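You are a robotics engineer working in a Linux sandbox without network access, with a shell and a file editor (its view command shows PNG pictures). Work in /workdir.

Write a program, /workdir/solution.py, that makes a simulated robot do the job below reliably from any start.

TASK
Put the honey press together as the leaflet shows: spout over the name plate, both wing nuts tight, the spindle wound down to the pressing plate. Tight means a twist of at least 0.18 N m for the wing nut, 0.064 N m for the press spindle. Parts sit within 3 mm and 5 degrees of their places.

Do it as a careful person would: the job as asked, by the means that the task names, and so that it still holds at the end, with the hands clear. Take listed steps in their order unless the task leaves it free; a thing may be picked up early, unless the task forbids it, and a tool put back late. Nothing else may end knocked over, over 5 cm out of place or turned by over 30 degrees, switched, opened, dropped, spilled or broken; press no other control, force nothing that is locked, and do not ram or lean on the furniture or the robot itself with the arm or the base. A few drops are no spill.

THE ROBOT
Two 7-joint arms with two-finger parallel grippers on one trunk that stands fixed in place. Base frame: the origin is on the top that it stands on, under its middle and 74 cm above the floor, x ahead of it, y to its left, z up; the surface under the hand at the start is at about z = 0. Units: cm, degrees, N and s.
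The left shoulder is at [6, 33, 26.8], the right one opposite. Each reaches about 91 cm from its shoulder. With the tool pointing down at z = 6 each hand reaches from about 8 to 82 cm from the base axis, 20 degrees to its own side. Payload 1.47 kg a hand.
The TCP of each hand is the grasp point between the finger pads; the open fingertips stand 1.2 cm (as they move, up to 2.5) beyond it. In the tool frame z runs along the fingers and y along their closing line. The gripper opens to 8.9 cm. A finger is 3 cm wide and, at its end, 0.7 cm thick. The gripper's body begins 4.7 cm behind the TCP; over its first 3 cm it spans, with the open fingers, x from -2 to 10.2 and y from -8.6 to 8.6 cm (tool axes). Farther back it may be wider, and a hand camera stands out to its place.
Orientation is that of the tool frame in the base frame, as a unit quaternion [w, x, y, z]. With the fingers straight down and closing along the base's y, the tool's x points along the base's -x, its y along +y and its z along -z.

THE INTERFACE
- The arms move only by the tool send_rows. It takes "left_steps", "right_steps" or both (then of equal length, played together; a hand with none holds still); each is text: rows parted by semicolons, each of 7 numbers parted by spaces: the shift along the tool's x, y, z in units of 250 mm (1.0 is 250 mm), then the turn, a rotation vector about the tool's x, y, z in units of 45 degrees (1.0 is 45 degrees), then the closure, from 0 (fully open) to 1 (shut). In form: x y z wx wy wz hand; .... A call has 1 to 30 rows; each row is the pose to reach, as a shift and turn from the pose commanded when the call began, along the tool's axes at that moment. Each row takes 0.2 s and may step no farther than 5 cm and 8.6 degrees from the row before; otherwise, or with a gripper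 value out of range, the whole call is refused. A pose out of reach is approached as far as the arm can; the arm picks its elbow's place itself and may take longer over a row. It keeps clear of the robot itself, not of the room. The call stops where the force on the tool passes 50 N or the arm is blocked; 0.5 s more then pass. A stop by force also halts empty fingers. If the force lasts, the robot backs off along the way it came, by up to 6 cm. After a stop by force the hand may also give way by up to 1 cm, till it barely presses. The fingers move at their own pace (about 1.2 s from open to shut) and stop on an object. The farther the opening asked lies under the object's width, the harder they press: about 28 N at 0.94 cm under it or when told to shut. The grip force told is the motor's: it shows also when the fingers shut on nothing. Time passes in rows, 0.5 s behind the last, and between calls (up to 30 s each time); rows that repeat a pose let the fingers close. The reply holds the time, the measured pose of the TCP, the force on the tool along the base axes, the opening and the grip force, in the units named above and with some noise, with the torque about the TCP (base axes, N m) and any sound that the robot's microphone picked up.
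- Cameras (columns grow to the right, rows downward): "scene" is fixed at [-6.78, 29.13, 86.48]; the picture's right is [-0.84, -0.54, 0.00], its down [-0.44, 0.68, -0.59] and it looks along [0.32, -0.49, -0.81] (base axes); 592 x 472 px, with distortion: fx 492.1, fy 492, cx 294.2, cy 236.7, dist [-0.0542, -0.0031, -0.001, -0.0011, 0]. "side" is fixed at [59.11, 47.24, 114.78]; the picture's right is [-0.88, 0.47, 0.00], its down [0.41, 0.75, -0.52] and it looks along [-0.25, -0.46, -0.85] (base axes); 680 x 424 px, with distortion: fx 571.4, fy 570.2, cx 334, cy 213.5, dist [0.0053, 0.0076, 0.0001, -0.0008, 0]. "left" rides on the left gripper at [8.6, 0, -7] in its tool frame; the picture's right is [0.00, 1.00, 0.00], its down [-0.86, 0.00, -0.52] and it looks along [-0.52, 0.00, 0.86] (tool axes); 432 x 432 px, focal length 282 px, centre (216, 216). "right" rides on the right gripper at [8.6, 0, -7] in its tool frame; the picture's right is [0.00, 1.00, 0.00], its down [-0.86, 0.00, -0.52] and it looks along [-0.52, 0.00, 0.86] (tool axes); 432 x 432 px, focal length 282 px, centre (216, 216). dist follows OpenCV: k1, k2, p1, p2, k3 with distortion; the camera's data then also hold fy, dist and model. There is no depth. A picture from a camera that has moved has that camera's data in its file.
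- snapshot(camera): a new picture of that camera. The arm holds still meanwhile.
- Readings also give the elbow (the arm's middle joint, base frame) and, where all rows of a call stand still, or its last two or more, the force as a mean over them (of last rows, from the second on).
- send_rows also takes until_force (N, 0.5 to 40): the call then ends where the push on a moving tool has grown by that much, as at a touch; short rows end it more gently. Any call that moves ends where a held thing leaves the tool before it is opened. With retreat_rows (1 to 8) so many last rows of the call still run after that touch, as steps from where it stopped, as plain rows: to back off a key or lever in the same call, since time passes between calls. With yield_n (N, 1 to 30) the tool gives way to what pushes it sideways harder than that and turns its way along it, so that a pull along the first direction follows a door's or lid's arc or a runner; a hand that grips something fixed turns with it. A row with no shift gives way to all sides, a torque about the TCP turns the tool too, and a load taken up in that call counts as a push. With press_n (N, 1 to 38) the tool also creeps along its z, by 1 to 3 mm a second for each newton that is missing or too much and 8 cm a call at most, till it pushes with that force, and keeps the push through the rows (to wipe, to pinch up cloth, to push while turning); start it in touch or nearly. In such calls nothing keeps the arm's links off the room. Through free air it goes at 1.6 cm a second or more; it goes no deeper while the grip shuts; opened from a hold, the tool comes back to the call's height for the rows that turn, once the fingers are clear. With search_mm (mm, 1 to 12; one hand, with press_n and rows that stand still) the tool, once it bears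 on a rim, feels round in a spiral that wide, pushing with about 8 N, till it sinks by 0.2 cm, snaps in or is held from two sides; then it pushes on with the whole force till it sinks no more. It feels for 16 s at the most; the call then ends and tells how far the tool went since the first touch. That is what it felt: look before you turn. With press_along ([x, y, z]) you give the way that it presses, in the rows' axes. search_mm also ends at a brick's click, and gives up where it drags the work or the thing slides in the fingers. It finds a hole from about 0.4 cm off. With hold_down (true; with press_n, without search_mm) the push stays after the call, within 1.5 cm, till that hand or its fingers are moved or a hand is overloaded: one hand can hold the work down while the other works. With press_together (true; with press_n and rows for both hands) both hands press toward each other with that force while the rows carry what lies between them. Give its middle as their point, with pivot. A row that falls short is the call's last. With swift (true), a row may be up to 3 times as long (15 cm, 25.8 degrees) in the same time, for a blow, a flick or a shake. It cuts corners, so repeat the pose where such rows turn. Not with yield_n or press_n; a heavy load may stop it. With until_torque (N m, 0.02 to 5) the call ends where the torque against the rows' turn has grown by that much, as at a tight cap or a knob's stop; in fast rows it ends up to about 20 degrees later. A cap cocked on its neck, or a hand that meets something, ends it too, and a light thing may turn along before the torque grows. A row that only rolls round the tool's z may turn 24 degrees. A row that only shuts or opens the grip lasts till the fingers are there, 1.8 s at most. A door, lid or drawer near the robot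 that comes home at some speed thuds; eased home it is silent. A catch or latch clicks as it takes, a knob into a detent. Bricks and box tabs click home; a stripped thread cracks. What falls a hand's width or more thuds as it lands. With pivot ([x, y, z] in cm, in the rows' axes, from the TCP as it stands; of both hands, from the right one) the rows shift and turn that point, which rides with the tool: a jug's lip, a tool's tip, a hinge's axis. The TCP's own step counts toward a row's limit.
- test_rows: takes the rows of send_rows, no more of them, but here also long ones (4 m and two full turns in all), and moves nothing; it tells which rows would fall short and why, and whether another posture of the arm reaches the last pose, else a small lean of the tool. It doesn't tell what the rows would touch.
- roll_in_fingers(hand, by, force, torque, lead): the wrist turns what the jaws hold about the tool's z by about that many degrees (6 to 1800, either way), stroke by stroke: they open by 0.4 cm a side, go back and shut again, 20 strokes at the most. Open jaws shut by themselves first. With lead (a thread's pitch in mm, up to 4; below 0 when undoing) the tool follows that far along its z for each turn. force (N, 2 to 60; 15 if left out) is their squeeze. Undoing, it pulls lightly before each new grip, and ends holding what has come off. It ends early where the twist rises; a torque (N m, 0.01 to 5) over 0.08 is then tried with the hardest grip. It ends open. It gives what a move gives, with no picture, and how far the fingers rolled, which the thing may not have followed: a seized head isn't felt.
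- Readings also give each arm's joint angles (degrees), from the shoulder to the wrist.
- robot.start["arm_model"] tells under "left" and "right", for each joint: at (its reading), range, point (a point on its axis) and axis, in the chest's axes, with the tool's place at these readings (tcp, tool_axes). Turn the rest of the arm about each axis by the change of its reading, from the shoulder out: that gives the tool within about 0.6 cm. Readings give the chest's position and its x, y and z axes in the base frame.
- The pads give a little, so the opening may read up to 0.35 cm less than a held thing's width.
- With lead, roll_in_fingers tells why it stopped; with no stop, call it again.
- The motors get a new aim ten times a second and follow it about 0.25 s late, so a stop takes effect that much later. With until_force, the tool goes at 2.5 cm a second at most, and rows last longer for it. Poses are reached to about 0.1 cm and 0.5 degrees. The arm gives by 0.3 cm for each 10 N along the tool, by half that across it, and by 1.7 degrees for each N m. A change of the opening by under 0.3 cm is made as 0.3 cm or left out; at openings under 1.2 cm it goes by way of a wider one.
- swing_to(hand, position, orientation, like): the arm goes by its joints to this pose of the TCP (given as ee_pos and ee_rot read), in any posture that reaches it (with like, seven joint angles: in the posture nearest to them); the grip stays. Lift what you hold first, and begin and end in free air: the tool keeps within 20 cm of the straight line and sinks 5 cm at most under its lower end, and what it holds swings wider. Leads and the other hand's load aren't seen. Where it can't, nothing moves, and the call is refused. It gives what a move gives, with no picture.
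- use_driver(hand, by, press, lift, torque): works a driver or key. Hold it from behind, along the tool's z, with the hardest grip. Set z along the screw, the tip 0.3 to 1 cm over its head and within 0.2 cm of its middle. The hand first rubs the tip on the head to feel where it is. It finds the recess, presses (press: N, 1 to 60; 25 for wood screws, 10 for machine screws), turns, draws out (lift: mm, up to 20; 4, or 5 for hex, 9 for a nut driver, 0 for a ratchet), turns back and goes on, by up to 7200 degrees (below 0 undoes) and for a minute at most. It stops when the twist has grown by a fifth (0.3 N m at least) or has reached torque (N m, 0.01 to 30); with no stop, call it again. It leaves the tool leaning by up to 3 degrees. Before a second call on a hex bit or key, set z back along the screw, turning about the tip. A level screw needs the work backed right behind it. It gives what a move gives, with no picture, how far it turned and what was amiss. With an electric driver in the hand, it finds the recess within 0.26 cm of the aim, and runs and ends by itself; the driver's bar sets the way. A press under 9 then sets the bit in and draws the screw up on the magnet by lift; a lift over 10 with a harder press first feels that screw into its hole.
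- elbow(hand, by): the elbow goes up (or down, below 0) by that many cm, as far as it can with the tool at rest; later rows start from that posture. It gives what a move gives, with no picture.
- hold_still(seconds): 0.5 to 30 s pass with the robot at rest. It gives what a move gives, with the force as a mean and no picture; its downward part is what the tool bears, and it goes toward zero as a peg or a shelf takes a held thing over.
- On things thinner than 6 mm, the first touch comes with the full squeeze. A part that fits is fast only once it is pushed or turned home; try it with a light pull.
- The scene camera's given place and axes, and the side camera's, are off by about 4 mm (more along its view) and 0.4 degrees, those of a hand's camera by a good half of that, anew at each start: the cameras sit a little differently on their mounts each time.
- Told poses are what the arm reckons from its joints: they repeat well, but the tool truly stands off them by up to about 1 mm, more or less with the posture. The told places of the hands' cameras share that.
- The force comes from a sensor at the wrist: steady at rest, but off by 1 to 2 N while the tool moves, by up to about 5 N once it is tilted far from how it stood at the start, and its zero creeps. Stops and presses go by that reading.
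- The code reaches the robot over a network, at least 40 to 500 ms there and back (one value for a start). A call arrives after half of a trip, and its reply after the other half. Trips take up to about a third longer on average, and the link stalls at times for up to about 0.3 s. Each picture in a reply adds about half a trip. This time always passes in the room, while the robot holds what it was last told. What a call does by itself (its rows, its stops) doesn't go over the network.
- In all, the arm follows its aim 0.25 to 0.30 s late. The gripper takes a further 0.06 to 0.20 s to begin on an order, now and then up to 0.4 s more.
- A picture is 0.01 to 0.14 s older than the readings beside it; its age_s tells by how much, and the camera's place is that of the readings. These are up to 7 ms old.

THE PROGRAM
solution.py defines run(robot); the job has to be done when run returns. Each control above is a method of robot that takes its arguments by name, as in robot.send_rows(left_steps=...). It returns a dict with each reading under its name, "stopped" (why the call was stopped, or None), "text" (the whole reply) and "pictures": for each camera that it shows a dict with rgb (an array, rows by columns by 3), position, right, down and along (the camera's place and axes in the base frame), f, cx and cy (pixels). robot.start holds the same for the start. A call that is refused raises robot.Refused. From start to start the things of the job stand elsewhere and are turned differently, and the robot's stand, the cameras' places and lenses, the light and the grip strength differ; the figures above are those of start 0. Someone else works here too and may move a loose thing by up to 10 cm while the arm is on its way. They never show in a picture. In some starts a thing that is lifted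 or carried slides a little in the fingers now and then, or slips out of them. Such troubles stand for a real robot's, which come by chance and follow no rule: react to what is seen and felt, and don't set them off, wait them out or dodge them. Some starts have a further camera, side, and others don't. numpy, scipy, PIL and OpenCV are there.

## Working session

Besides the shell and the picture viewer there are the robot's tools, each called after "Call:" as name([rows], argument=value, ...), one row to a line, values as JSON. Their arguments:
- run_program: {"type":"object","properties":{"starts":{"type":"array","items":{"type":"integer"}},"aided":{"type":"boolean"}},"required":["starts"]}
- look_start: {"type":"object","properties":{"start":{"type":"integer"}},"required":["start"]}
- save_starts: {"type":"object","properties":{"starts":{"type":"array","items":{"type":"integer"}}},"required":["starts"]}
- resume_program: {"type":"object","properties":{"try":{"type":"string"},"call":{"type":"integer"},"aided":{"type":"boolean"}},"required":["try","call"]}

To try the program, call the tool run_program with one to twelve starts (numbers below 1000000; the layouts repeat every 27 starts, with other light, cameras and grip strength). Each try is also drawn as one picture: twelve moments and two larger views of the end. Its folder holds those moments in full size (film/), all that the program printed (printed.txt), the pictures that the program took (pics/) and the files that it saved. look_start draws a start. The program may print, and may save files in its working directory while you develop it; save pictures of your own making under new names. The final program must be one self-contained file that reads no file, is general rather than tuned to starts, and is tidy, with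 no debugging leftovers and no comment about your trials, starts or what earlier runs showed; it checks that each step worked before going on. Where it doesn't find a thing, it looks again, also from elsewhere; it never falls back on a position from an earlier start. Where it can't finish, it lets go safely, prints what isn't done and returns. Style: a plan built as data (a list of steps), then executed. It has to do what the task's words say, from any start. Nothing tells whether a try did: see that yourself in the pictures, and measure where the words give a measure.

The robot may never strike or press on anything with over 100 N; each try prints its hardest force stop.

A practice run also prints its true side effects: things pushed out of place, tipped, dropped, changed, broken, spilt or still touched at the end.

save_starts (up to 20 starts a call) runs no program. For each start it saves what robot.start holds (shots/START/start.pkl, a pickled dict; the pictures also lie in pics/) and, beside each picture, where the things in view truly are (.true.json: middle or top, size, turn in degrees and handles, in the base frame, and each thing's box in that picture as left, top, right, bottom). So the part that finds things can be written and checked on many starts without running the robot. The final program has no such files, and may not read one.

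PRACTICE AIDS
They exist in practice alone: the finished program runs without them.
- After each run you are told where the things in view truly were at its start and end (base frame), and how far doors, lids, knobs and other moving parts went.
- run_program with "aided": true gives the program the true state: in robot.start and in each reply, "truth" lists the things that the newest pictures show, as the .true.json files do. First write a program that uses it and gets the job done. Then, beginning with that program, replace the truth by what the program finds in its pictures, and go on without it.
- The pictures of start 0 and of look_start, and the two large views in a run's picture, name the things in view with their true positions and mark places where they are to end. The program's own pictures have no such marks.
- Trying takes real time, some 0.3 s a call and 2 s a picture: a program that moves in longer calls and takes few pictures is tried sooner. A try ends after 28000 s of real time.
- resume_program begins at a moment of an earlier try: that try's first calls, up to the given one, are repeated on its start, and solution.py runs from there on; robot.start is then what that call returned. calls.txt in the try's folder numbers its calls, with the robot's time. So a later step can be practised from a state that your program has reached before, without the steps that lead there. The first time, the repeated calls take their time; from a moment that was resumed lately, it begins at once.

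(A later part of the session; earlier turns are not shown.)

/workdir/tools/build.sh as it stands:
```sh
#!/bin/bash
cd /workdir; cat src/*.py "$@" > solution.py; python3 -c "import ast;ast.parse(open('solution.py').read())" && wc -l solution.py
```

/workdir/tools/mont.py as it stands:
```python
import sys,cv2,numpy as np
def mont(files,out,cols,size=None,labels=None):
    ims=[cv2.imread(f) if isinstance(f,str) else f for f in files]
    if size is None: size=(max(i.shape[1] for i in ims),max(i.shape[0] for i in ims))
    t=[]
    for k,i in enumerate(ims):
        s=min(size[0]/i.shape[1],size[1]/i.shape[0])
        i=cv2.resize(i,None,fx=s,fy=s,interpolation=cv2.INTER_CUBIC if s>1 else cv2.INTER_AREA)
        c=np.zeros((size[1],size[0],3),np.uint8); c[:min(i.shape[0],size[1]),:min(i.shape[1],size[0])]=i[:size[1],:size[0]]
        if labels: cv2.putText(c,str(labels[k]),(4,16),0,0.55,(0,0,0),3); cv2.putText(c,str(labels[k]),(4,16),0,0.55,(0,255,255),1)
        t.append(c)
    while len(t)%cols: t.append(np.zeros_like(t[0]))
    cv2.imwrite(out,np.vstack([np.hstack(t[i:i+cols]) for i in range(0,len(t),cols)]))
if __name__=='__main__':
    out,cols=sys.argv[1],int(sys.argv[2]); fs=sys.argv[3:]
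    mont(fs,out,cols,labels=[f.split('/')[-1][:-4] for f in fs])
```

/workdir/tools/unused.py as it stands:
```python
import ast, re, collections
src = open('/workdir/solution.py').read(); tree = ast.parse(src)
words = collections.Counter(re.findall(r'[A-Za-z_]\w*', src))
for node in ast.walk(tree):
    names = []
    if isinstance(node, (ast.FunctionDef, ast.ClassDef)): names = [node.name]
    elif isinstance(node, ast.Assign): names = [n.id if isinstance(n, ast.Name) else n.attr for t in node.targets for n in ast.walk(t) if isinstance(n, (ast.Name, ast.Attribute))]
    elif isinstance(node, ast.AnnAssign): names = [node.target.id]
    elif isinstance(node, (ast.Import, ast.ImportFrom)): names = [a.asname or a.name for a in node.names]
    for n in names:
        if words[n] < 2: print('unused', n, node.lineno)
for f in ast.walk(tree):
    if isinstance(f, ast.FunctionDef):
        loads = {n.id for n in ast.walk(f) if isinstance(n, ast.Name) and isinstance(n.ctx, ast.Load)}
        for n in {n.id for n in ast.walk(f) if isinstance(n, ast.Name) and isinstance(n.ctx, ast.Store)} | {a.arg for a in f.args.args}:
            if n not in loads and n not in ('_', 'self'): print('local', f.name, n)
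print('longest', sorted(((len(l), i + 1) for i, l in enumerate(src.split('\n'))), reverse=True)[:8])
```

```bash
cd /workdir && cat /tmp/bash_jobs.1000/7fe4439395b3/stdout /tmp/bash_jobs.1000/7fe4439395b3/stderr; cat tmp/c5.py | head -40
```

```text
0 112s calls 462 swings 55 gap 2.5(wing nutr322) | c5+0 pnR14 c6+0 btR15 c1+0 peR0 c2+0 brR0 c10+10 n1R0 >90/2cm/up2 c4+5 n1R11 >30/1cm/up2 c2+0 n1R0 c7+5 n2R35 >20/7cm/up2 c3+0 n2R0 c11+3 seR29 >74/20cm/up6 c3+0 seR39
1 31s calls 417 swings 55 gap 2.2(e basketr160) | c3+0 pnR0 c8+8 btR29(w0.5) >0/7cm/up2 c8+0 btR14 c3+0 peR0 c2+0 brR0 c5+5 n1R10 >30/7cm/up2 c2+0 n1R0 c8+0 n2R14 c1+0 seR0
2 79s calls 436 swings 58 gap 1.6( the barr393) c9+3 n1R35 >20/4cm/up2 | c4+0 pnR0 c7+8 btR14(w0.5) >0/3cm/up2 c8+0 btR14 c4+0 peR15 c2+0 brR0 c2+0 n1R0 c13+5 n2R20 >30/4cm/up12 c4+0 n2R0 c5+0 seR14
3 71s calls 445 swings 68 gap 0.7(wing nutr266) c12+4 n1R10 >20/14cm/up2 | c5+0 pnR14 c6+7 btR15(w0.5) >0/3cm/up2 c8+0 btR14 c2+0 peR0 c2+0 brR0 c5+0 n1R0 c9+5 n2R50 >30/9cm/up2 c3+0 n2R0 c1+0 seR1
4 52s calls 439 swings 52 gap 0.7( the barr374) c6+4 n1R10 >30/2cm/up2 | c2+0 pnR0 c5+0 btR0 c1+0 peR0 c3+0 brR0 c5+0 n1R15 c5+5 n2R10 >30/5cm/up2 c3+0 n2R0 c10+6 seR0 >75/23cm/up2 c5+0 seR0
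5 60s calls 438 swings 50 gap 1.8(he postsr208) c16+12 n2R0(w1.5) >89/10cm/up6 | c3+0 pnR0 c6+0 btR14 c1+0 peR0 c3+0 brR0 c6+0 n1R15 c7+5 n2R11 >30/11cm/up2 c3+0 n2R0 c6+4 seR14(w1.1) >75/7cm/up2 c4+0 seR29
6 46s calls 427 swings 71 gap 1.9(he postsr213) c8+7 n1R19 >30/8cm/up2 | c4+0 pnR0 c7+0 btR15 c1+0 peR0 c2+0 brR0 c9+0 n1R29 c7+5 n2R9 >30/5cm/up2 c3+0 n2R0 c8+0 seR0
7 57s calls 433 swings 46 gap 1.8( the barr365) | c7+0 pnR14 c7+9 btR14(w0.5) >0/3cm/up2 c9+0 btR14 c1+0 peR0 c2+0 brR0 c7+5 n1R30 >10/4cm/up2 c3+0 n1R0 c5+0 n2R0 c10+6 seR0 >69/14cm/up2 c6+0 seR0
8 28s calls 418 swings 55 gap 1.9(wing nutr301) | c4+0 pnR0 c3+0 btR0 c3+0 peR15 c2+0 brR0 c5+5 n1R10 >30/11cm/up2 c3+0 n1R0 c6+5 n2R20 >10/2cm/up2 c8+0 n2R14 c5+0 seR14
9 60s calls 432 swings 44 gap 2.4(wing nutr236) c7+7 n2R10 >30/5cm/up2 | c3+0 pnR0 c7+0 btR14 c2+0 peR0 c2+0 brR0 c8+5 n1R20 >30/6cm/up2 c2+0 n1R0 c7+0 n2R29 c9+3 seR15 >69/29cm/up2 c3+0 seR40
10 94s calls 435 swings 48 gap 1.2(hin reachr68) c22+10 n2R29 >91/41cm/up20 | c5+0 pnR0 c8+0 btR14 c3+0 peR0 c3+0 brR0 c7+5 n1R0 >30/9cm/up2 c3+0 n1R0 c4+5 n2R9 >30/6cm/up2 c2+0 n2R0 c1+0 seR1
11 29s calls 424 swings 68 gap 1.5(wing nutr297) c11+3 n1R30 >30/4cm/up2 | c5+0 pnR15 c17+0 btR14 c1+0 peR0 c2+0 brR0 c3+0 n1R0 c9+5 n2R0 >30/4cm/up2 c4+0 n2R0 c1+0 seR0
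12 83s calls 469 swings 68 gap 0.8(wing nutr248) c16+12 n2R29(w3.9) >89/40cm/up2 | c4+0 pnR14 c7+0 btR14 c2+0 peR0 c4+0 brR0 c16+15 n1R0 >89/9cm/up2 c10+5 n1R11 >30/8cm/up2 c4+0 n1R14 c6+5 n2R10 >30/2cm/up2 c2+0 n2R0 c4+0 seR0
13 62s calls 458 swings 50 gap 1.5(he postsr231) c18+12 n1R29(w2.2) >90/17cm/up2 c13+13 n2R0 >90/5cm/up2 | c4+0 pnR15 c8+0 btR14 c3+0 peR0 c3+0 brR0 c7+5 n1R11 >30/13cm/up2 c5+0 n1R14 c7+5 n2R11 >30/13cm/up2 c3+0 n2R0 c1+0 seR0
14 55s calls 437 swings 49 gap 1.0(ame plater78) | c8+0 pnR14 c11+0 btR14 c3+0 peR0 c2+0 brR0 c6+9 n1R15(w1.2) >90/16cm/up2 c5+5 n1R11 >30/1cm/up2 c3+0 n1R0 c6+5 n2R10 >30/7cm/up2 c3+0 n2R0 c1+0 seR1
15 141s calls 438 swings 51 gap 3.1(wing nutr318) c11+12 n1R14 >90/28cm/up6 | c5+0 pnR14 c7+0 btR15 c2+0 peR0 c2+0 brR0 c4+5 n1R11 >30/1cm/up2 c3+0 n1R0 c6+5 n2R10 >30/9cm/up2 c2+0 n2R0 c1+0 seR0
16 92s calls 454 swings 39 gap 2.1(wing nutr315) c7+9 n1R0(w1.2) >90/22cm/up2 | c3+0 pnR0 c8+0 btR15 c2+0 peR0 c2+0 brR0 c3+5 n1R11 >30/1cm/up2 c2+0 n1R0 c6+5 n2R10 >30/11cm/up2 c2+0 n2R0 c10+5 seR21(w1.6) >69/27cm/up6 c5+0 seR0
17 34s calls 429 swings 38 gap 2.2(he postsr181) | c6+0 pnR14 c9+0 btR14 c1+0 peR0 c2+0 brR0 c5+9 n1R15(w2.2) >91/6cm/up2 c4+5 n1R10 >30/1cm/up2 c2+0 n1R0 c8+5 n2R35 >30/16cm/up2 c3+0 n2R0 c1+0 seR0
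18 51s calls 420 swings 61 gap 1.2( the panr136) c11+2 n1L0 >30/15cm/up2 | c5+0 pnR14 c2+0 btR0 c4+0 peR14 c3+0 brR0 c2+0 n1R0 c15+5 n2R0 >30/28cm/up20 c9+0 n2R14 c5+0 seR14
19 47s calls 380 swings 23 gap 2.5(he postsr206) c16+2 n2R49 >20/26cm/up6 | c8+0 pnR14 c7+0 btR14 c2+0 peR0 c2+0 brR0 c7+0 n1R15 c2+0 n2R0 c1+0 seR0
20 62s calls 448 swings 70 gap 2.5(e basketr157) c7+8 n1R15(w2.2) >90/22cm/up2 | c5+0 pnR14 c7+0 btR15 c1+0 peR0 c2+0 brR0 c3+5 n1L10 >30/1cm/up2 c5+0 n1R15 c10+5 n2L10 >20/15cm/up2 c2+0 n2R0 c14+0 seR39
21 78s calls 444 swings 65 gap 2.1(hin reachr51) | c5+0 pnR15 c9+0 btR14 c2+0 peR0 c2+0 brR0 c14+10 n1R0 >90/22cm/up2 c5+5 n1R11 >30/1cm/up2 c3+0 n1R0 c8+5 n2R29 >30/12cm/up2 c3+0 n2R0 c1+0 seR0
22 186s calls 432 swings 41 gap 2.3(ame plater98) c12+13 n2R0(w1.2) >90/11cm/up2 | c8+0 pnR15 c4+0 btR0 c2+0 peR0 c1+0 brR0 c4+5 n1R9 >30/10cm/up2 c3+0 n1R0 c7+5 n2R11 >30/13cm/up2 c2+0 n2R0 c1+0 seR0
23 52s calls 435 swings 49 gap 1.9(wing nutr316) | c8+0 pnR15 c7+9 btR14(w0.5) >0/3cm/up2 c9+0 btR14 c2+0 peR0 c2+0 brR0 c6+5 n1R29 >10/7cm/up2 c3+0 n1R0 c8+5 n2R10 >30/1cm/up2 c2+0 n2R0 c1+0 seR0
24 50s calls 436 swings 53 gap 1.7(wing nutr340) c11+3 n2R20 >30/4cm/up2 | c3+0 pnR14 c6+8 btR14(w0.5) >0/3cm/up2 c8+0 btR14 c2+0 peR0 c4+0 brR0 c5+5 n1R10 >20/10cm/up2 c2+0 n1R0 c2+0 n2R0 c4+0 seR15
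25 44s calls 433 swings 38 gap 1.3(wing nutr249) c11+9 n1R0 >90/10cm/up2 | c3+0 pnR15 c4+0 btR0 c2+0 peR0 c2+0 brR0 c4+5 n1R11 >30/1cm/up2 c2+0 n1R0 c5+5 n2R30 >10/5cm/up2 c3+0 n2R0 c3+0 seR29
26 86s calls 410 swings 40 gap 1.6(e basketr175) c22+5 n1R9 >30/10cm/up20 | c6+0 pnR14 c3+0 btR0 c3+0 peR0 c2+0 brR0 c6+0 n1R14 c5+5 n2R9 >30/3cm/up2 c2+0 n2R0 c1+0 seR0

real	17m56.804s
user	29m40.874s
sys	0m12.045s
exec(open('/workdir/tools/plain.py').read())
import re
def frame_of(st):
    for f in glob.glob(f'/workdir/shots/{st%27}/pics/*.true.json'):
        for t in json.load(open(f))['things']:
            if t['name']=='honey press frame': return t['centre']
seen={}
for d in sorted(glob.glob('/workdir/runs/*_start*')):
    r=os.path.basename(d); st=int(r.split('start')[1])
    if int(r[:3])>=17 and len(pics(r))>=11 and os.path.exists(d+'/pics/000_left.png'): seen[st]=r
CAST={'n':(1,1,1),'w':(1.15,0.82,0.68),'c':(0.74,1,1.23)}
def cview(run,n,arm,g):
    f=f'/workdir/runs/{run}/pics/{n:03d}_right.'; p=json.load(open(f+'json')); p['rgb']=np.clip(cv2.imread(f+'png')[...,::-1]*np.array(g),0,255); return View(p,arm)
if __name__=='__main__':
  k=int(sys.argv[1])
  for st,r in list(seen.items())[k::2]:
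    fx,fy,_=frame_of(st); out=''
    for c,g in CAST.items():
        if st in(273,217) and c!='n': continue
        arm=new_arm(); V=[]; C=[]
        for n in pics(r)[1:7]:
            V.append(cview(r,n,arm,g)); C.append(Map(V,(0,-90),(95,40),0.4,[]).corner())
        C=np.array(C)-[fx,fy]; out+=' | %s x %.1f max %.1f end %.1f y %.1f min %.1f end %.1f'%(c,C[0,0],C[:,0].max(),C[-1,0],C[0,1],C[:,1].min(),C[-1,1])
    print('%3d %5.1f'%(st,fy),out,flush=True)
```

```bash
cd /workdir && export OMP_NUM_THREADS=1 && (timeout 420 python3 tmp/c6.py 0 n 4 > tmp/r0.txt 2>&1 & timeout 420 python3 tmp/c6.py 1 n 4 > tmp/r1.txt 2>&1; wait); cat tmp/r0.txt tmp/r1.txt | grep -c ' ok'; cat tmp/r0.txt tmp/r1.txt | grep -v ' ok'; tools/build.sh; python3 tools/unused.py
```

```text
52
2195 solution.py
local search score
longest [(137, 273), (136, 1783), (136, 1104), (135, 1641), (135, 1535), (133, 1750), (133, 1471), (131, 1853)]
```

```bash
cd /workdir && cp solution.py bak/final5.py && rm -rf bak/src_final5 && cp -r src bak/src_final5 && grep -n "truth\|open(\|pickle\|aid" solution.py | head; df -h /workdir | tail -1
```

```text
765:    """A level grid on which several pictures are laid over each other. Known solids are left out."""
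1014:    def open(self, width):
1059:OVERTURNED = 118    # a part that leans by more has to be laid on its side first
1395:        arm.open(WIDEST)
1881:        arm.open(0)
1891:        arm.open(grip.opening)
1907:        arm.open(arm.grip.opening)
2040:        arm.open(grip.opening)
2082:                        arm.open(grip.opening)
2087:            arm.open(grip.opening)
/dev/vda        252G   15G   67G  18% /
```

Call:
run_program(starts=[378,379,380,381,382,383,384,385,386,387,388,389])

```text
start 378: the program ran to its end; ended at 1821 s after 1048 calls; force stops 0; side effects: none; picture: runs/043_start378/film.png
truly, at the start (base frame, cm): drip pan middle [20.0, 10.4, 1.5], turned 114.0 degrees; comb basket middle [26.6, -36.8, 4.0], turned 175.0 degrees; pressing plate middle [38.5, -33.1, 2.4], turned -133.0 degrees; cross bar middle [44.2, 7.7, 1.2], turned 81.0 degrees; wing nut middle [36.3, 8.3, 0.9], turned -5.0 degrees; wing nut middle [38.0, -23.2, 0.9], turned -21.0 degrees; press spindle middle [18.7, -15.6, 1.7], turned 1.0 degrees; honey press leaflet middle [61.2, -9.3, 13.3], turned -89.0 degrees; spindle rest middle [46.2, -13.5, 2.0], turned -90.0 degrees; honey press frame middle [33.0, -10.5, 8.0], turned -90.0 degrees
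truly, at the end (base frame, cm): drip pan middle [31.4, -10.4, 3.3], turned -91.0 degrees; comb basket middle [32.9, -10.5, 6.2], turned -155.0 degrees; pressing plate middle [33.0, -10.5, 9.8], turned -74.0 degrees; cross bar middle [33.1, -10.6, 14.7], turned 90.0 degrees; wing nut middle [33.0, -2.7, 16.1], turned 154.0 degrees; wing nut middle [33.0, -18.3, 16.1], turned -27.0 degrees; press spindle middle [33.1, -10.6, 16.9], turned 30.0 degrees; honey press frame middle [33.0, -10.5, 8.0], turned -90.0 degrees; spindle rest middle [46.2, -13.5, 2.0], turned -90.0 degrees; honey press leaflet middle [61.2, -9.3, 13.3], turned -89.0 degrees; feed lid middle [41.5, 39.0, 5.0], turned 90.0 degrees
The honey press is assembled.

start 379: the program ran to its end; ended at 1752 s after 1071 calls; force stops 0; side effects: none; picture: runs/043_start379/film.png
truly, at the start (base frame, cm): drip pan middle [29.4, 21.9, 1.5], turned -161.0 degrees; comb basket middle [17.5, -26.3, 4.0], turned 115.0 degrees; pressing plate middle [36.5, -39.2, 2.4], turned -166.0 degrees; cross bar middle [44.4, 10.2, 1.2], turned -88.0 degrees; wing nut middle [31.7, 8.8, 0.9], turned 45.0 degrees; wing nut middle [44.2, -28.7, 1.9], turned 172.0 degrees; press spindle middle [44.9, -23.8, 5.4], turned 82.0 degrees; honey press leaflet middle [60.8, 0.0, 13.3], turned -90.0 degrees; spindle rest middle [44.9, -23.8, 2.0], turned -98.0 degrees; honey press frame middle [33.0, -10.5, 8.0], turned -90.0 degrees; feed lid middle [41.5, 39.0, 5.0], turned 90.0 degrees; cone strainer middle [27.0, 39.5, 4.0], turned -90.0 degrees
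truly, at the end (base frame, cm): drip pan middle [31.4, -10.5, 3.3], turned -90.0 degrees; comb basket middle [32.9, -10.6, 6.2], turned 141.0 degrees; pressing plate middle [32.9, -10.5, 9.8], turned -135.0 degrees; cross bar middle [33.0, -10.5, 14.7], turned -90.0 degrees; wing nut middle [33.0, -2.7, 16.1], turned 3.0 degrees; wing nut middle [33.0, -18.3, 16.1], turned -148.0 degrees; press spindle middle [33.0, -10.5, 16.9], turned 150.0 degrees; honey press frame middle [33.0, -10.5, 8.0], turned -90.0 degrees; spindle rest middle [44.9, -23.8, 2.0], turned -98.0 degrees; honey press leaflet middle [60.8, 0.0, 13.3], turned -90.0 degrees; feed lid middle [41.5, 39.0, 5.0], turned 90.0 degrees
stand the basket in the pan: the basket is no longer where it was
start the first wing nut: the nut is no longer where it was
The honey press is assembled.

start 380: the program ran to its end; ended at 2188 s after 1223 calls; force stops 0; side effects: none; picture: runs/043_start380/film.png
truly, at the start (base frame, cm): drip pan middle [19.6, 10.3, 1.5], turned 168.0 degrees; comb basket middle [14.4, -20.7, 4.0], turned 2.0 degrees; pressing plate middle [28.7, -32.6, 2.4], turned 28.0 degrees; cross bar middle [37.0, 13.9, 1.2], turned 85.0 degrees; wing nut middle [46.3, -31.4, 0.9], turned -131.0 degrees; wing nut middle [38.5, -29.0, 0.9], turned 145.0 degrees; press spindle middle [46.1, -5.5, 2.0], turned -145.0 degrees; honey press leaflet middle [61.9, -10.5, 13.3], turned -90.0 degrees; spindle rest middle [46.2, -13.5, 2.0], turned -90.0 degrees; honey press frame middle [33.0, -10.5, 8.0], turned -90.0 degrees
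truly, at the end (base frame, cm): drip pan middle [31.5, -10.5, 3.3], turned -89.0 degrees; comb basket middle [32.9, -10.5, 6.2], turned 66.0 degrees; pressing plate middle [32.9, -10.4, 9.8], turned 54.0 degrees; cross bar middle [33.0, -10.4, 14.7], turned 90.0 degrees; wing nut middle [33.0, -2.7, 16.1], turned -50.0 degrees; wing nut middle [33.0, -18.3, 16.1], turned 169.0 degrees; press spindle middle [33.0, -10.4, 16.9], turned -1.0 degrees; honey press frame middle [33.0, -10.5, 8.0], turned -90.0 degrees; spindle rest middle [46.2, -13.5, 2.0], turned -90.0 degrees; honey press leaflet middle [61.9, -10.5, 13.3], turned -90.0 degrees; feed lid middle [41.5, 39.0, 5.0], turned 90.0 degrees
set the drip pan in the frame, spout over the name plate: the right arm was stopped in row 8 (right hand): the held thing left the tool
lay the pressing plate in the basket: the right arm was stopped in row 5 (right hand): the held thing left the tool
The honey press is assembled.

start 381: the program ran to its end; ended at 1639 s after 976 calls; force stops 0; side effects: none; picture: runs/043_start381/film.png
truly, at the start (base frame, cm): drip pan middle [15.7, 8.6, 1.5], turned 112.0 degrees; comb basket middle [15.4, -20.8, 4.0], turned -151.0 degrees; pressing plate middle [46.6, -38.2, 2.4], turned 160.0 degrees; cross bar middle [46.0, 7.2, 1.2], turned -82.0 degrees; wing nut middle [37.9, -28.9, 0.9], turned 147.0 degrees; wing nut middle [35.1, -40.8, 0.9], turned 107.0 degrees; press spindle middle [44.8, -12.8, 5.4], turned 89.0 degrees; honey press leaflet middle [61.9, -10.5, 13.3], turned -90.0 degrees; honey press frame middle [33.0, -10.5, 8.0], turned -90.0 degrees; spindle rest middle [44.8, -12.8, 2.0], turned -91.0 degrees
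truly, at the end (base frame, cm): drip pan middle [31.4, -10.5, 3.3], turned -91.0 degrees; comb basket middle [33.0, -10.5, 6.2], turned 119.0 degrees; pressing plate middle [33.1, -10.5, 9.8], turned -140.0 degrees; cross bar middle [33.0, -10.5, 14.7], turned -90.0 degrees; wing nut middle [33.0, -18.3, 16.1], turned 157.0 degrees; wing nut middle [33.0, -2.7, 16.1], turned 127.0 degrees; press spindle middle [33.0, -10.5, 16.9], turned 90.0 degrees; honey press frame middle [33.0, -10.5, 8.0], turned -90.0 degrees; spindle rest middle [44.8, -12.9, 2.0], turned -91.0 degrees; honey press leaflet middle [61.9, -10.5, 13.3], turned -90.0 degrees; feed lid middle [41.5, 39.0, 5.0], turned 90.0 degrees
The honey press is assembled.

start 382: the program ran to its end; ended at 1318 s after 733 calls; force stops 0; side effects: none; picture: runs/043_start382/film.png
truly, at the start (base frame, cm): drip pan middle [24.6, 16.6, 1.5], turned -138.0 degrees; comb basket middle [28.7, -29.9, 4.0], turned -37.0 degrees; pressing plate middle [41.3, -36.4, 2.4], turned 161.0 degrees; cross bar middle [45.3, 11.9, 1.2], turned 81.0 degrees; wing nut middle [19.2, -11.2, 0.9], turned 67.0 degrees; wing nut middle [44.9, -27.6, 0.9], turned -41.0 degrees; press spindle middle [49.9, -9.6, 1.6], turned 4.0 degrees; honey press frame middle [33.0, -10.5, 8.0], turned -90.0 degrees; spindle rest middle [44.8, -14.6, 2.0], turned -89.0 degrees; honey press leaflet middle [61.9, -10.5, 13.3], turned -90.0 degrees
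truly, at the end (base frame, cm): drip pan middle [31.6, -10.5, 3.3], turned -90.0 degrees; comb basket middle [31.6, -45.4, 4.3], turned -5.0 degrees; pressing plate middle [41.3, -36.4, 2.4], turned 161.0 degrees; cross bar middle [45.3, 11.9, 1.2], turned 81.0 degrees; wing nut middle [16.3, -11.1, 1.1], turned -22.0 degrees; wing nut middle [44.9, -27.6, 0.9], turned -41.0 degrees; press spindle middle [49.9, -9.6, 1.6], turned 4.0 degrees; spindle rest middle [44.8, -14.6, 2.0], turned -89.0 degrees; honey press frame middle [33.0, -10.5, 8.0], turned -90.0 degrees; honey press leaflet middle [61.9, -10.5, 13.3], turned -90.0 degrees; feed lid middle [41.5, 39.0, 5.0], turned 90.0 degrees
stand the basket in the pan: the right arm was stopped in row 11 (right hand): the held thing left the tool
stand the basket in the pan: the basket is no longer where it was
stand the basket in the pan: the basket is no longer where it was
stand the basket in the pan: the basket is no longer where it was
stand the basket in the pan: the fingers did not close on the basket
stand the basket in the pan: the basket is no longer where it was
stand the basket in the pan: the basket is no longer where it was
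stand the basket in the pan: the basket is no longer where it was
stand the basket in the pan: the basket is no longer where it was
stand the basket in the pan: the basket is no longer where it was
Not done: stand the basket in the pan; lay the pressing plate in the basket; put the cross bar on the posts; start the first wing nut; tighten the first wing nut; start the second wing nut; tighten the second wing nut; start the spindle in the bar; wind the spindle down to the plate; look the press over

start 383: the program ran to its end; ended at 1868 s after 991 calls; force stops 0; side effects: none; picture: runs/043_start383/film.png
truly, at the start (base frame, cm): drip pan middle [31.6, 18.0, 1.5], turned -89.0 degrees; comb basket middle [26.6, -29.6, 4.0], turned -146.0 degrees; pressing plate middle [42.5, -31.1, 2.4], turned 71.0 degrees; cross bar middle [47.5, 11.6, 1.2], turned -86.0 degrees; wing nut middle [45.8, -4.3, 1.9], turned -167.0 degrees; wing nut middle [45.9, -12.4, 1.7], turned -17.0 degrees; press spindle middle [24.4, 2.9, 1.7], turned -102.0 degrees; honey press leaflet middle [61.9, -10.5, 13.3], turned -90.0 degrees; spindle rest middle [46.9, -9.2, 2.0], turned -77.0 degrees; honey press frame middle [33.0, -10.5, 8.0], turned -90.0 degrees; feed lid middle [41.5, 39.0, 5.0], turned 90.0 degrees; cone strainer middle [27.0, 39.5, 4.0], turned -90.0 degrees
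truly, at the end (base frame, cm): drip pan middle [31.6, -10.5, 3.3], turned -90.0 degrees; comb basket middle [33.1, -10.5, 6.2], turned -116.0 degrees; pressing plate middle [33.0, -10.4, 9.8], turned 161.0 degrees; cross bar middle [33.1, -10.4, 14.7], turned -90.0 degrees; wing nut middle [33.0, -18.3, 16.1], turned 93.0 degrees; wing nut middle [33.0, -2.7, 16.1], turned 66.0 degrees; press spindle middle [33.1, -10.4, 16.9], turned -122.0 degrees; honey press frame middle [33.0, -10.5, 8.0], turned -90.0 degrees; spindle rest middle [46.9, -9.1, 2.0], turned -77.0 degrees; honey press leaflet middle [61.9, -10.5, 13.3], turned -90.0 degrees; feed lid middle [41.5, 39.0, 5.0], turned 90.0 degrees
The honey press is assembled.

start 384: the program ran to its end; ended at 1965 s after 1025 calls; force stops 0; side effects: none; picture: runs/043_start384/film.png
truly, at the start (base frame, cm): drip pan middle [18.6, 15.1, 1.5], turned -142.0 degrees; comb basket middle [26.8, -39.9, 4.0], turned 32.0 degrees; pressing plate middle [44.8, -27.1, 2.4], turned -78.0 degrees; cross bar middle [46.2, 12.5, 1.2], turned 94.0 degrees; wing nut middle [23.1, -9.9, 0.9], turned 87.0 degrees; wing nut middle [57.7, -35.9, 0.9], turned 125.0 degrees; press spindle middle [33.0, -28.2, 1.7], turned -47.0 degrees; honey press leaflet middle [61.1, -2.9, 13.3], turned -89.0 degrees; honey press frame middle [33.0, -10.5, 8.0], turned -90.0 degrees; spindle rest middle [46.2, -13.5, 2.0], turned -90.0 degrees; feed lid middle [41.5, 39.0, 5.0], turned 90.0 degrees
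truly, at the end (base frame, cm): drip pan middle [31.5, -10.5, 3.3], turned -91.0 degrees; comb basket middle [33.0, -10.5, 6.2], turned 33.0 degrees; pressing plate middle [33.0, -10.5, 9.8], turned -49.0 degrees; cross bar middle [33.1, -10.5, 14.7], turned 90.0 degrees; wing nut middle [33.0, -2.7, 16.1], turned -56.0 degrees; wing nut middle [33.0, -18.3, 16.1], turned 90.0 degrees; press spindle middle [33.1, -10.5, 16.9], turned -30.0 degrees; honey press frame middle [33.0, -10.5, 8.0], turned -90.0 degrees; spindle rest middle [46.2, -13.5, 2.0], turned -90.0 degrees; honey press leaflet middle [61.1, -2.9, 13.3], turned -89.0 degrees; feed lid middle [41.5, 39.0, 5.0], turned 90.0 degrees
The honey press is assembled.

start 385: the program ran to its end; ended at 1924 s after 1083 calls; force stops 0; side effects: none; picture: runs/043_start385/film.png
truly, at the start (base frame, cm): drip pan middle [15.4, 2.8, 1.5], turned 68.0 degrees; comb basket middle [16.7, -22.8, 4.0], turned -115.0 degrees; pressing plate middle [37.3, -41.3, 2.4], turned 35.0 degrees; cross bar middle [35.9, 11.4, 1.2], turned -80.0 degrees; wing nut middle [33.8, -31.1, 0.9], turned 3.0 degrees; wing nut middle [47.3, -19.2, 1.9], turned 178.0 degrees; press spindle middle [44.7, -9.8, 2.0], turned 147.0 degrees; spindle rest middle [47.4, -14.2, 2.0], turned -92.0 degrees; honey press leaflet middle [61.5, -17.2, 13.3], turned -90.0 degrees; honey press frame middle [33.0, -15.5, 8.0], turned -90.0 degrees
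truly, at the end (base frame, cm): drip pan middle [31.4, -15.5, 3.3], turned -91.0 degrees; comb basket middle [33.0, -15.5, 6.2], turned -86.0 degrees; pressing plate middle [33.0, -15.4, 9.8], turned 126.0 degrees; cross bar middle [33.1, -15.4, 14.7], turned -90.0 degrees; wing nut middle [33.0, -23.3, 16.1], turned -83.0 degrees; wing nut middle [33.0, -7.7, 16.1], turned -175.0 degrees; press spindle middle [33.1, -15.4, 16.9], turned 150.0 degrees; honey press frame middle [33.0, -15.5, 8.0], turned -90.0 degrees; spindle rest middle [47.4, -14.2, 2.0], turned -92.0 degrees; honey press leaflet middle [61.5, -17.2, 13.3], turned -90.0 degrees; feed lid middle [41.5, 34.0, 5.0], turned 90.0 degrees
set the drip pan in the frame, spout over the name plate: the right arm was stopped in row 7 (right hand): the held thing left the tool
The honey press is assembled.

start 386: the program ran to its end; ended at 1940 s after 1141 calls; force stops 0; side effects: none; picture: runs/043_start386/film.png
truly, at the start (base frame, cm): drip pan middle [33.1, 16.3, 1.5], turned 69.0 degrees; comb basket middle [38.4, -33.2, 4.0], turned 75.0 degrees; pressing plate middle [16.6, -8.8, 2.4], turned -125.0 degrees; cross bar middle [20.1, 4.1, 1.2], turned 175.0 degrees; wing nut middle [45.6, 2.4, 0.9], turned 177.0 degrees; wing nut middle [24.5, -33.4, 0.9], turned 35.0 degrees; press spindle middle [45.0, -20.3, 2.1], turned -97.0 degrees; feed lid middle [41.5, 39.0, 5.0], turned 90.0 degrees; spindle rest middle [45.0, -12.9, 2.0], turned -94.0 degrees; honey press frame middle [33.0, -10.5, 8.0], turned -90.0 degrees; honey press leaflet middle [61.4, -10.2, 13.3], turned -91.0 degrees; cone strainer middle [27.0, 39.5, 4.0], turned -90.0 degrees; juicer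 auger middle [45.5, 52.0, 4.1], turned -90.0 degrees
truly, at the end (base frame, cm): drip pan middle [31.5, -10.5, 3.3], turned -92.0 degrees; comb basket middle [33.0, -10.6, 6.2], turned 135.0 degrees; pressing plate middle [33.0, -10.6, 9.8], turned -95.0 degrees; cross bar middle [33.0, -10.6, 14.7], turned 90.0 degrees; wing nut middle [33.0, -2.7, 16.1], turned 158.0 degrees; wing nut middle [33.0, -18.3, 16.1], turned -88.0 degrees; press spindle middle [33.0, -10.6, 16.9], turned 12.0 degrees; honey press frame middle [33.0, -10.5, 8.0], turned -90.0 degrees; spindle rest middle [45.0, -12.9, 2.0], turned -94.0 degrees; honey press leaflet middle [61.4, -10.2, 13.3], turned -91.0 degrees; feed lid middle [41.5, 39.0, 5.0], turned 90.0 degrees
set the drip pan in the frame, spout over the name plate: the pan is no longer where it was
set the drip pan in the frame, spout over the name plate: the right arm was stopped in row 5 (right hand): the held thing left the tool
start the second wing nut: the right arm was stopped in row 2 (right hand): the held thing left the tool
The honey press is assembled.

start 387: the program ran to its end; ended at 2580 s after 1275 calls; force stops 0; side effects: none; picture: runs/043_start387/film.png
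truly, at the start (base frame, cm): drip pan middle [18.7, 5.2, 1.5], turned -112.0 degrees; comb basket middle [24.6, -34.5, 4.0], turned 127.0 degrees; pressing plate middle [42.9, -41.2, 2.4], turned -128.0 degrees; cross bar middle [44.4, 11.3, 1.2], turned -98.0 degrees; wing nut middle [46.0, -32.2, 0.9], turned 157.0 degrees; wing nut middle [21.7, -17.3, 0.9], turned 116.0 degrees; press spindle middle [48.0, -15.8, 2.0], turned 13.0 degrees; honey press frame middle [33.0, -15.5, 8.0], turned -90.0 degrees; spindle rest middle [46.2, -18.5, 2.0], turned -90.0 degrees; honey press leaflet middle [61.9, -15.5, 13.3], turned -90.0 degrees
truly, at the end (base frame, cm): drip pan middle [31.6, -15.5, 3.3], turned -89.0 degrees; comb basket middle [33.1, -15.4, 6.2], turned 68.0 degrees; pressing plate middle [33.1, -15.4, 9.8], turned -85.0 degrees; cross bar middle [33.1, -15.4, 14.7], turned -90.0 degrees; wing nut middle [33.0, -23.3, 16.1], turned -176.0 degrees; wing nut middle [33.0, -7.7, 16.1], turned -60.0 degrees; press spindle middle [33.1, -15.4, 16.9], turned 86.0 degrees; honey press frame middle [33.0, -15.5, 8.0], turned -90.0 degrees; spindle rest middle [46.2, -18.5, 2.0], turned -90.0 degrees; honey press leaflet middle [61.9, -15.5, 13.3], turned -90.0 degrees; feed lid middle [41.5, 34.0, 5.0], turned 90.0 degrees
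set the drip pan in the frame, spout over the name plate: the pan is no longer where it was
lay the pressing plate in the basket: the right arm was stopped in row 11 (right hand): the held thing left the tool
lay the pressing plate in the basket: the right arm was stopped in row 11 (right hand): the held thing left the tool
start the spindle in the bar: the right arm was stopped in row 5 (right hand): the held thing left the tool
The honey press is assembled.

start 388: the program ran to its end; ended at 1832 s after 1000 calls; force stops 0; side effects: none; picture: runs/043_start388/film.png
truly, at the start (base frame, cm): drip pan middle [17.6, -0.5, 1.5], turned 165.0 degrees; comb basket middle [20.1, -47.6, 4.0], turned -6.0 degrees; pressing plate middle [36.5, -42.9, 2.4], turned -27.0 degrees; cross bar middle [35.8, -3.6, 1.2], turned -100.0 degrees; wing nut middle [43.0, -9.3, 0.9], turned -78.0 degrees; wing nut middle [15.9, -27.8, 0.9], turned -92.0 degrees; press spindle middle [41.1, -23.1, 5.4], turned 86.0 degrees; honey press leaflet middle [55.9, -29.2, 13.3], turned -90.0 degrees; spindle rest middle [41.1, -23.1, 2.0], turned -94.0 degrees; honey press frame middle [28.0, -25.5, 8.0], turned -90.0 degrees; feed lid middle [36.5, 24.0, 5.0], turned 90.0 degrees
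truly, at the end (base frame, cm): drip pan middle [26.6, -25.5, 3.3], turned -91.0 degrees; comb basket middle [28.0, -25.5, 6.2], turned 84.0 degrees; pressing plate middle [28.1, -25.5, 9.8], turned 63.0 degrees; cross bar middle [28.1, -25.5, 14.7], turned -90.0 degrees; wing nut middle [28.0, -33.3, 16.1], turned -146.0 degrees; wing nut middle [28.0, -17.7, 16.1], turned 64.0 degrees; press spindle middle [28.1, -25.5, 16.9], turned 90.0 degrees; honey press frame middle [28.0, -25.5, 8.0], turned -90.0 degrees; spindle rest middle [41.0, -23.2, 2.0], turned -94.0 degrees; honey press leaflet middle [55.9, -29.2, 13.3], turned -90.0 degrees; juicer auger middle [40.5, 37.0, 4.1], turned -90.0 degrees; juicer leaflet middle [56.9, 49.5, 13.3], turned -90.0 degrees
The honey press is assembled.

start 389: the program ran to its end; ended at 1969 s after 1090 calls; force stops 0; side effects: none; picture: runs/043_start389/film.png
truly, at the start (base frame, cm): drip pan middle [24.8, 11.0, 1.5], turned -85.0 degrees; comb basket middle [18.7, -23.0, 4.0], turned 168.0 degrees; pressing plate middle [44.8, -27.6, 2.4], turned -81.0 degrees; cross bar middle [43.3, 11.7, 1.2], turned -92.0 degrees; wing nut middle [20.8, -5.2, 0.9], turned -67.0 degrees; wing nut middle [33.1, -39.5, 0.9], turned -116.0 degrees; press spindle middle [45.5, -11.3, 5.4], turned 92.0 degrees; honey press frame middle [33.0, -10.5, 8.0], turned -90.0 degrees; spindle rest middle [45.5, -11.3, 2.0], turned -88.0 degrees; honey press leaflet middle [61.1, -9.2, 13.3], turned -90.0 degrees; feed lid middle [41.5, 39.0, 5.0], turned 90.0 degrees; cone strainer middle [27.0, 39.5, 4.0], turned -90.0 degrees
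truly, at the end (base frame, cm): drip pan middle [31.6, -10.5, 3.3], turned -87.0 degrees; comb basket middle [33.1, -10.5, 6.2], turned 80.0 degrees; pressing plate middle [33.1, -10.5, 9.8], turned -51.0 degrees; cross bar middle [33.1, -10.5, 14.7], turned -90.0 degrees; wing nut middle [33.0, -2.7, 16.1], turned -54.0 degrees; wing nut middle [33.0, -18.3, 16.1], turned -56.0 degrees; press spindle middle [33.1, -10.5, 16.9], turned 32.0 degrees; honey press frame middle [33.0, -10.5, 8.0], turned -90.0 degrees; spindle rest middle [45.5, -11.3, 2.0], turned -88.0 degrees; honey press leaflet middle [61.1, -9.2, 13.3], turned -90.0 degrees; feed lid middle [41.5, 39.0, 5.0], turned 90.0 degrees
lay the pressing plate in the basket: the right arm was stopped in row 6 (right hand): the held thing left the tool
The honey press is assembled.
```

View /workdir/runs/043_start382/film.png

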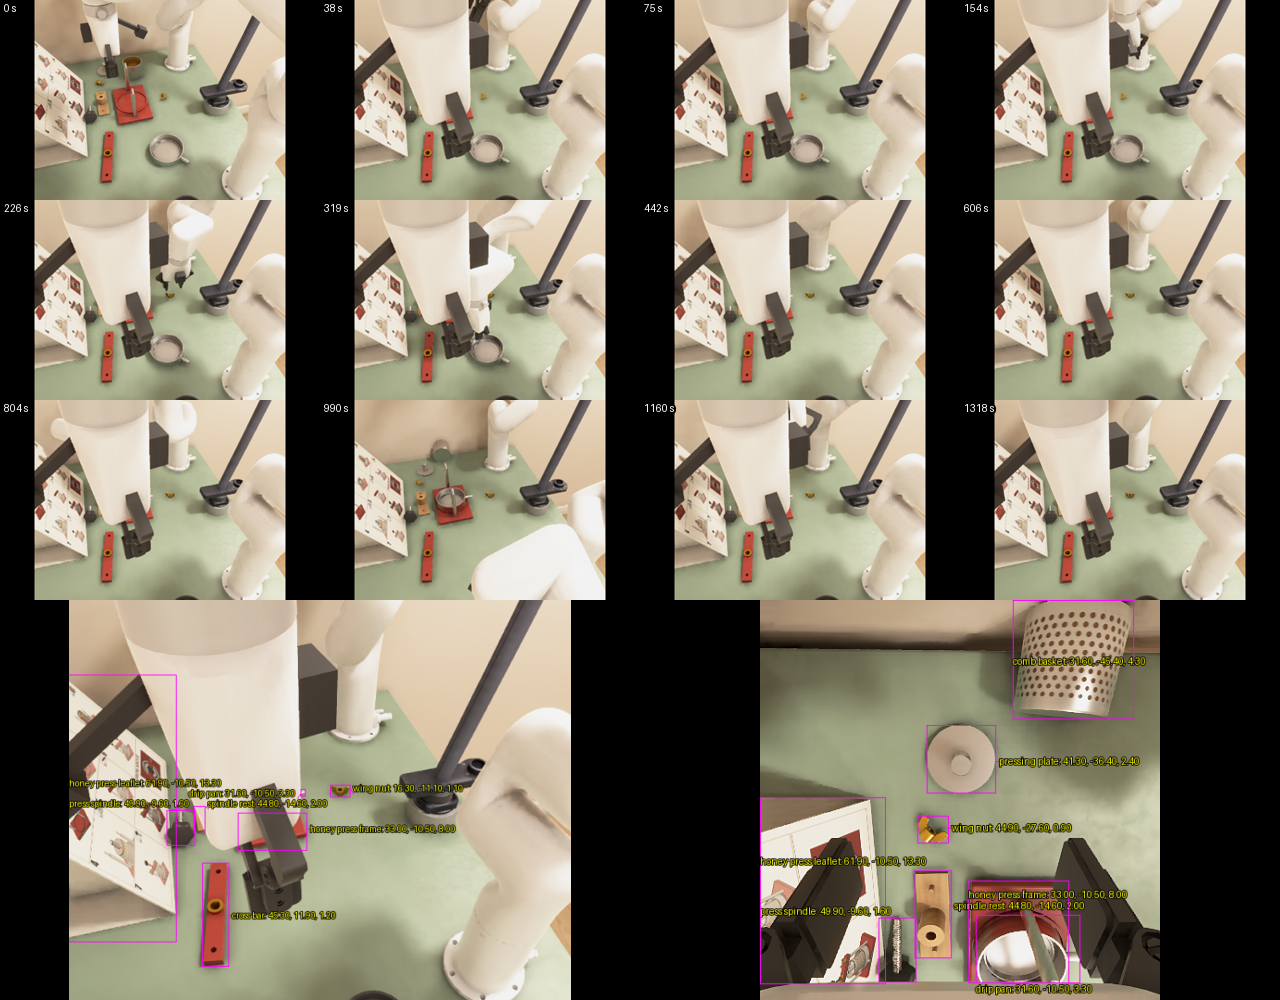

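```bash
cd /workdir; cat tools/where.py tools/plain.py; head -c 1500 runs/043_start382/calls.txt; python3 tools/where.py 043_start382 200 1400 | head -120
```

```text
# usage: where.py <run> <t0> <t1>: the pictures of an untraced run, with call, time, camera place and the spot looked at
import json,glob,os,sys,numpy as np
run=sys.argv[1]; t0,t1=map(float,sys.argv[2:4])
L=[l.split() for l in open(f'/workdir/runs/{run}/calls.txt')]
snaps=[l for l in L if l[-1]=='snapshot']
F=glob.glob(f'/workdir/runs/{run}/pics/*_right.json')+glob.glob(f'/workdir/runs/{run}/pics/*_left.json')
F=sorted((f for f in F if not os.path.basename(f).startswith('000')),key=lambda f:int(os.path.basename(f).split('_')[0]))
for f,l in zip(F,snaps):
    p=json.load(open(f)); P=np.array(p['position']); a=np.array(p['along']); hit=P-a*P[2]/a[2]
    if t0<float(l[1])<t1: print(os.path.basename(f)[:-5],l[0],l[1],P.round(0),hit[:2].round(0))
# replays pictures of an untraced run with the present src
import glob,json,os,types,sys
exec(''.join(open(f).read() for f in sorted(glob.glob('/workdir/src/*.py'))))
np.set_printoptions(precision=2,suppress=True,linewidth=170)
sys.path.insert(0,'/workdir/tools')
from mont import mont
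def pics(run,side='right'): return sorted(int(os.path.basename(f).split('_')[0]) for f in glob.glob(f'/workdir/runs/{run}/pics/*_{side}.png'))
def new_arm(): return types.SimpleNamespace(opening=8.88,mount=np.zeros(6),held=None,hues=np.zeros((60,60)),chain=types.SimpleNamespace(shoulder=np.array([6,-33,26.8])))
def view(run,n,arm,side='right'):
    f=f'/workdir/runs/{run}/pics/{n:03d}_{side}.'; p=json.load(open(f+'json')); p['rgb']=cv2.imread(f+'png')[...,::-1].copy(); return View(p,arm)
def fmt(T): return '%s h%.0f l%.0f'%(T[:3,3].round(1),heading(T@turn('y',-90)) if lean(T)>45 else heading(T),lean(T))
class Eyes:
    """A mover that hands out recorded pictures."""
    def __init__(s,run,ns):
        s.run,s.ns,s.bench=run,list(ns),Bench(); s.arms=[new_arm(),new_arm()]; s.arms[1].chain.shoulder=np.array([6,33,26.8])
        class A: pass
        for k,a in enumerate(s.arms): b=A(); b.__dict__.update(vars(a)); b.open=lambda w:None; b.tool=np.eye(4); s.arms[k]=b
        s.seen=[]
    def look(s,arm,*a,**k): s.seen.append(view(s.run,s.ns.pop(0),arm)); return s.seen[-1]
def first_survey(run):
    m=Eyes(run,pics(run)[1:]); s=Scout(m); s.survey(); return s
1 1.3 s send_rows
2 2.5 s send_rows
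3 3.5 s send_rows
4 7.4 s swing_to
5 9.2 s swing_to
6 10.2 s send_rows
7 11.2 s send_rows
8 12.5 s hold_still
9 12.8 s snapshot
10 16.7 s swing_to
11 20.3 s swing_to
12 21.3 s send_rows
13 22.3 s send_rows
14 23.6 s hold_still
15 23.9 s snapshot
16 27.3 s send_rows
17 28.5 s send_rows
18 29.5 s send_rows
19 30.8 s hold_still
20 31.0 s snapshot
21 33.1 s swing_to
22 34.8 s swing_to
23 35.8 s send_rows
24 36.8 s send_rows
25 38.1 s hold_still
26 38.4 s snapshot
27 41.4 s send_rows
28 42.4 s send_rows
29 43.4 s send_rows
30 44.7 s hold_still
31 45.0 s snapshot
32 46.9 s send_rows
33 48.0 s send_rows
34 49.0 s send_rows
35 50.2 s hold_still
36 50.5 s snapshot
37 54.0 s send_rows
38 55.0 s send_rows
39 56.0 s send_rows
40 57.3 s hold_still
41 57.6 s snapshot
42 61.1 s send_rows
43 62.1 s send_rows
44 63.1 s send_rows
45 64.4 s hold_still
46 64.7 s snapshot
47 68.1 s send_rows
48 69.1 s send_rows
49 70.1 s send_rows
50 71.4 s hold_still
51 71.7 s snapshot
52 74.9 s swing_to
53 75.9 s send_rows
54 76.9 s send_rows
55 78.2 s hold_still
56 78.5 s snapshot
57 93.9 s send_rows
58 94.9 s send_rows
59 96.4 s send_rows
60 97.7 s hold_still
61 98.0 s snapshot
62 99.3 s send_rows
63 102.4 s send_rows
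64 103.4 s send_rows
65 108.6 s send_rows
66 109.8 s hold_still
67 110.1 s snapshot
68 112.4 s send_rows
69 115.5 s swing_to
70 118.3 s swing_to
71 119.3 s send_rows
72 124.5 s send_rows
73 125.8 s hold_still
74 126.0 s snapshot
75 128.6 s send_rows
76 137.4 s140_right 114 227.9 [ 16. -14.  19.] [16. -9.]
148_right 121 242.5 [16. -2. 22.] [ 16. -16.]
155_right 127 256.0 [ 56. -14.  22.] [47. -5.]
163_right 134 269.9 [43. -1. 22.] [ 53. -11.]
170_right 140 288.7 [22. 19. 26.] [28. 13.]
178_right 147 301.8 [32.  9. 24.] [22. 19.]
184_right 153 311.0 [36. 14. 31.] [19.  6.]
188_right 156 320.6 [36. 14. 14.] [28. 10.]
196_right 164 332.3 [36. 14. 31.] [18.  6.]
201_right 168 338.0 [41. -4. 31.] [ 35. -22.]
205_right 172 348.9 [41. -4. 14.] [ 38. -12.]
217_right 183 365.7 [32. -0. 26.] [ 32. -16.]
225_right 190 377.8 [ 32. -21.  26.] [32. -5.]
231_right 196 386.7 [ 26. -33.  28.] [ 32. -27.]
239_right 203 399.1 [ 36. -23.  26.] [ 24. -34.]
245_right 209 409.4 [ 40. -37.  31.] [ 13. -21.]
248_right 212 418.1 [ 40. -37.  15.] [ 27. -29.]
268_right 230 449.4 [ 29. -28.  52.] [ 35. -27.]
274_right 236 460.4 [19.  9. 51.] [36. 13.]
280_right 241 467.4 [26. 26. 52.] [28. 20.]
285_right 246 474.4 [37.  2. 51.] [20. -3.]
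294_right 255 484.8 [ 32. -26.  52.] [ 26. -28.]
299_right 260 490.4 [ 33. -36.  51.] [ 16. -31.]
305_right 265 507.5 [ 42. -11.  26.] [ 26. -11.]
312_right 271 517.5 [25. -4. 26.] [ 37. -15.]
318_right 277 537.7 [44.  0. 36.] [67. -8.]
327_right 285 549.4 [ 31. -25.  51.] [ 42. -38.]
332_right 290 555.8 [28.  7. 51.] [44.  1.]
337_right 295 562.8 [35. 17. 52.] [33. 11.]
343_right 301 570.1 [ 35. -10.  52.] [29. -8.]
349_right 306 576.4 [ 41. -33.  52.] [ 35. -31.]
354_right 311 581.8 [ 31. -33.  52.] [ 27. -28.]
359_right 316 598.8 [ 40. -18.  26.] [28. -7.]
367_right 323 610.2 [26. -4. 26.] [ 37. -15.]
377_right 333 628.6 [ 30. -29.  52.] [ 36. -28.]
384_right 339 639.6 [19.  9. 51.] [37. 12.]
389_right 344 646.6 [27. 25. 52.] [28. 19.]
394_right 349 653.8 [38.  0. 51.] [20. -3.]
402_right 357 663.1 [ 33. -27.  52.] [ 27. -28.]
407_right 362 668.7 [ 33. -36.  51.] [ 17. -31.]
413_right 367 686.6 [40. -3. 26.] [ 28. -14.]
419_right 373 696.7 [ 33. -20.  26.] [33. -4.]
428_right 382 711.1 [ 32. -31.  52.] [ 38. -30.]
435_right 388 722.3 [21.  8. 51.] [38. 10.]
440_right 393 729.3 [29. 23. 52.] [29. 17.]
446_right 399 736.7 [29. -4. 52.] [22. -5.]
451_right 404 743.3 [ 46. -28.  51.] [ 28. -30.]
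456_right 409 748.9 [ 35. -38.  51.] [ 19. -30.]
462_right 414 766.8 [ 34. -31.  31.] [ 34. -49.]
467_right 419 772.5 [ 41. -33.  31.] [ 30. -48.]
475_right 427 794.8 [ 38. -41.  37.] [ 28. -48.]
478_right 430 802.9 [ 38. -41.  23.] [ 32. -46.]
494_right 445 829.2 [ 27. -30.  51.] [ 44. -35.]
500_right 451 840.8 [27.  7. 51.] [44.  2.]
507_right 457 848.6 [34. 18. 52.] [33. 11.]
512_right 462 855.3 [35. -9. 52.] [28. -7.]
517_right 467 861.8 [ 40. -33.  52.] [ 34. -31.]
522_right 472 867.2 [ 31. -33.  52.] [ 26. -28.]
527_right 477 884.9 [ 31. -32.  23.] [ 31. -56.]
533_right 483 891.9 [ 42. -32.  27.] [ 26. -55.]
544_right 493 909.3 [ 28. -27.  52.] [ 34. -25.]
550_right 499 920.5 [18.  9. 51.] [35. 15.]
555_right 504 927.5 [25. 27. 52.] [27. 21.]
560_right 509 934.5 [36.  3. 51.] [19. -3.]
570_right 518 945.1 [ 31. -25.  52.] [ 25. -27.]
575_right 523 950.8 [ 32. -35.  51.] [ 15. -32.]
581_right 529 968.9 [27. 23. 27.] [27. 50.]
588_left 536 981.4 [37. 41. 26.] [21. 41.]
595_left 542 991.8 [24. 38. 28.] [30. 44.]
601_left 548 1001.8 [ 33. -23.  31.] [33. -4.]
606_left 553 1008.9 [ 45. -11.  31.] [ 26. -11.]
611_left 558 1015.9 [33.  2. 31.] [ 33. -17.]
619_left 566 1029.9 [ 21. -11.  31.] [ 40. -11.]
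631_right 577 1049.6 [ 35. -33.  52.] [ 41. -34.]
637_right 583 1060.8 [35.  6. 52.] [40.  2.]
642_right 588 1067.0 [32. 20. 52.] [31. 14.]
647_right 593 1073.8 [32. -7. 52.] [26. -6.]
652_right 598 1080.3 [ 38. -32.  52.] [ 32. -31.]
657_right 603 1085.8 [ 28. -33.  52.] [ 23. -29.]
664_right 609 1103.0 [27. 23. 27.] [27. 51.]
671_left 616 1115.6 [37. 41. 26.] [21. 41.]
677_left 622 1125.9 [24. 38. 28.] [30. 44.]
688_right 633 1146.0 [ 35. -33.  52.] [ 42. -34.]
694_right 639 1157.3 [35.  6. 52.] [40.  2.]
700_right 644 1163.7 [32. 20. 52.] [31. 13.]
705_right 649 1170.4 [32. -7. 52.] [26. -6.]
710_right 654 1176.8 [ 38. -32.  52.] [ 32. -31.]
715_right 659 1182.2 [ 28. -33.  52.] [ 23. -29.]
721_right 665 1199.5 [27. 23. 27.] [27. 51.]
728_left 672 1212.0 [37. 41. 26.] [21. 41.]
735_left 678 1222.3 [24. 39. 28.] [30. 44.]
745_right 688 1241.0 [ 28. -27.  52.] [ 34. -25.]
751_right 694 1252.1 [18.  9. 51.] [35. 15.]
756_right 699 1259.1 [25. 27. 52.] [27. 21.]
761_right 704 1266.1 [36.  3. 51.] [19. -3.]
770_right 713 1277.2 [ 31. -25.  52.] [ 25. -27.]
775_right 718 1282.8 [ 32. -35.  51.] [ 14. -32.]
781_right 723 1298.9 [ 41. -27.  26.] [ 41. -43.]
788_right 730 1310.8 [ 41. -41.  28.] [ 41. -33.]
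```

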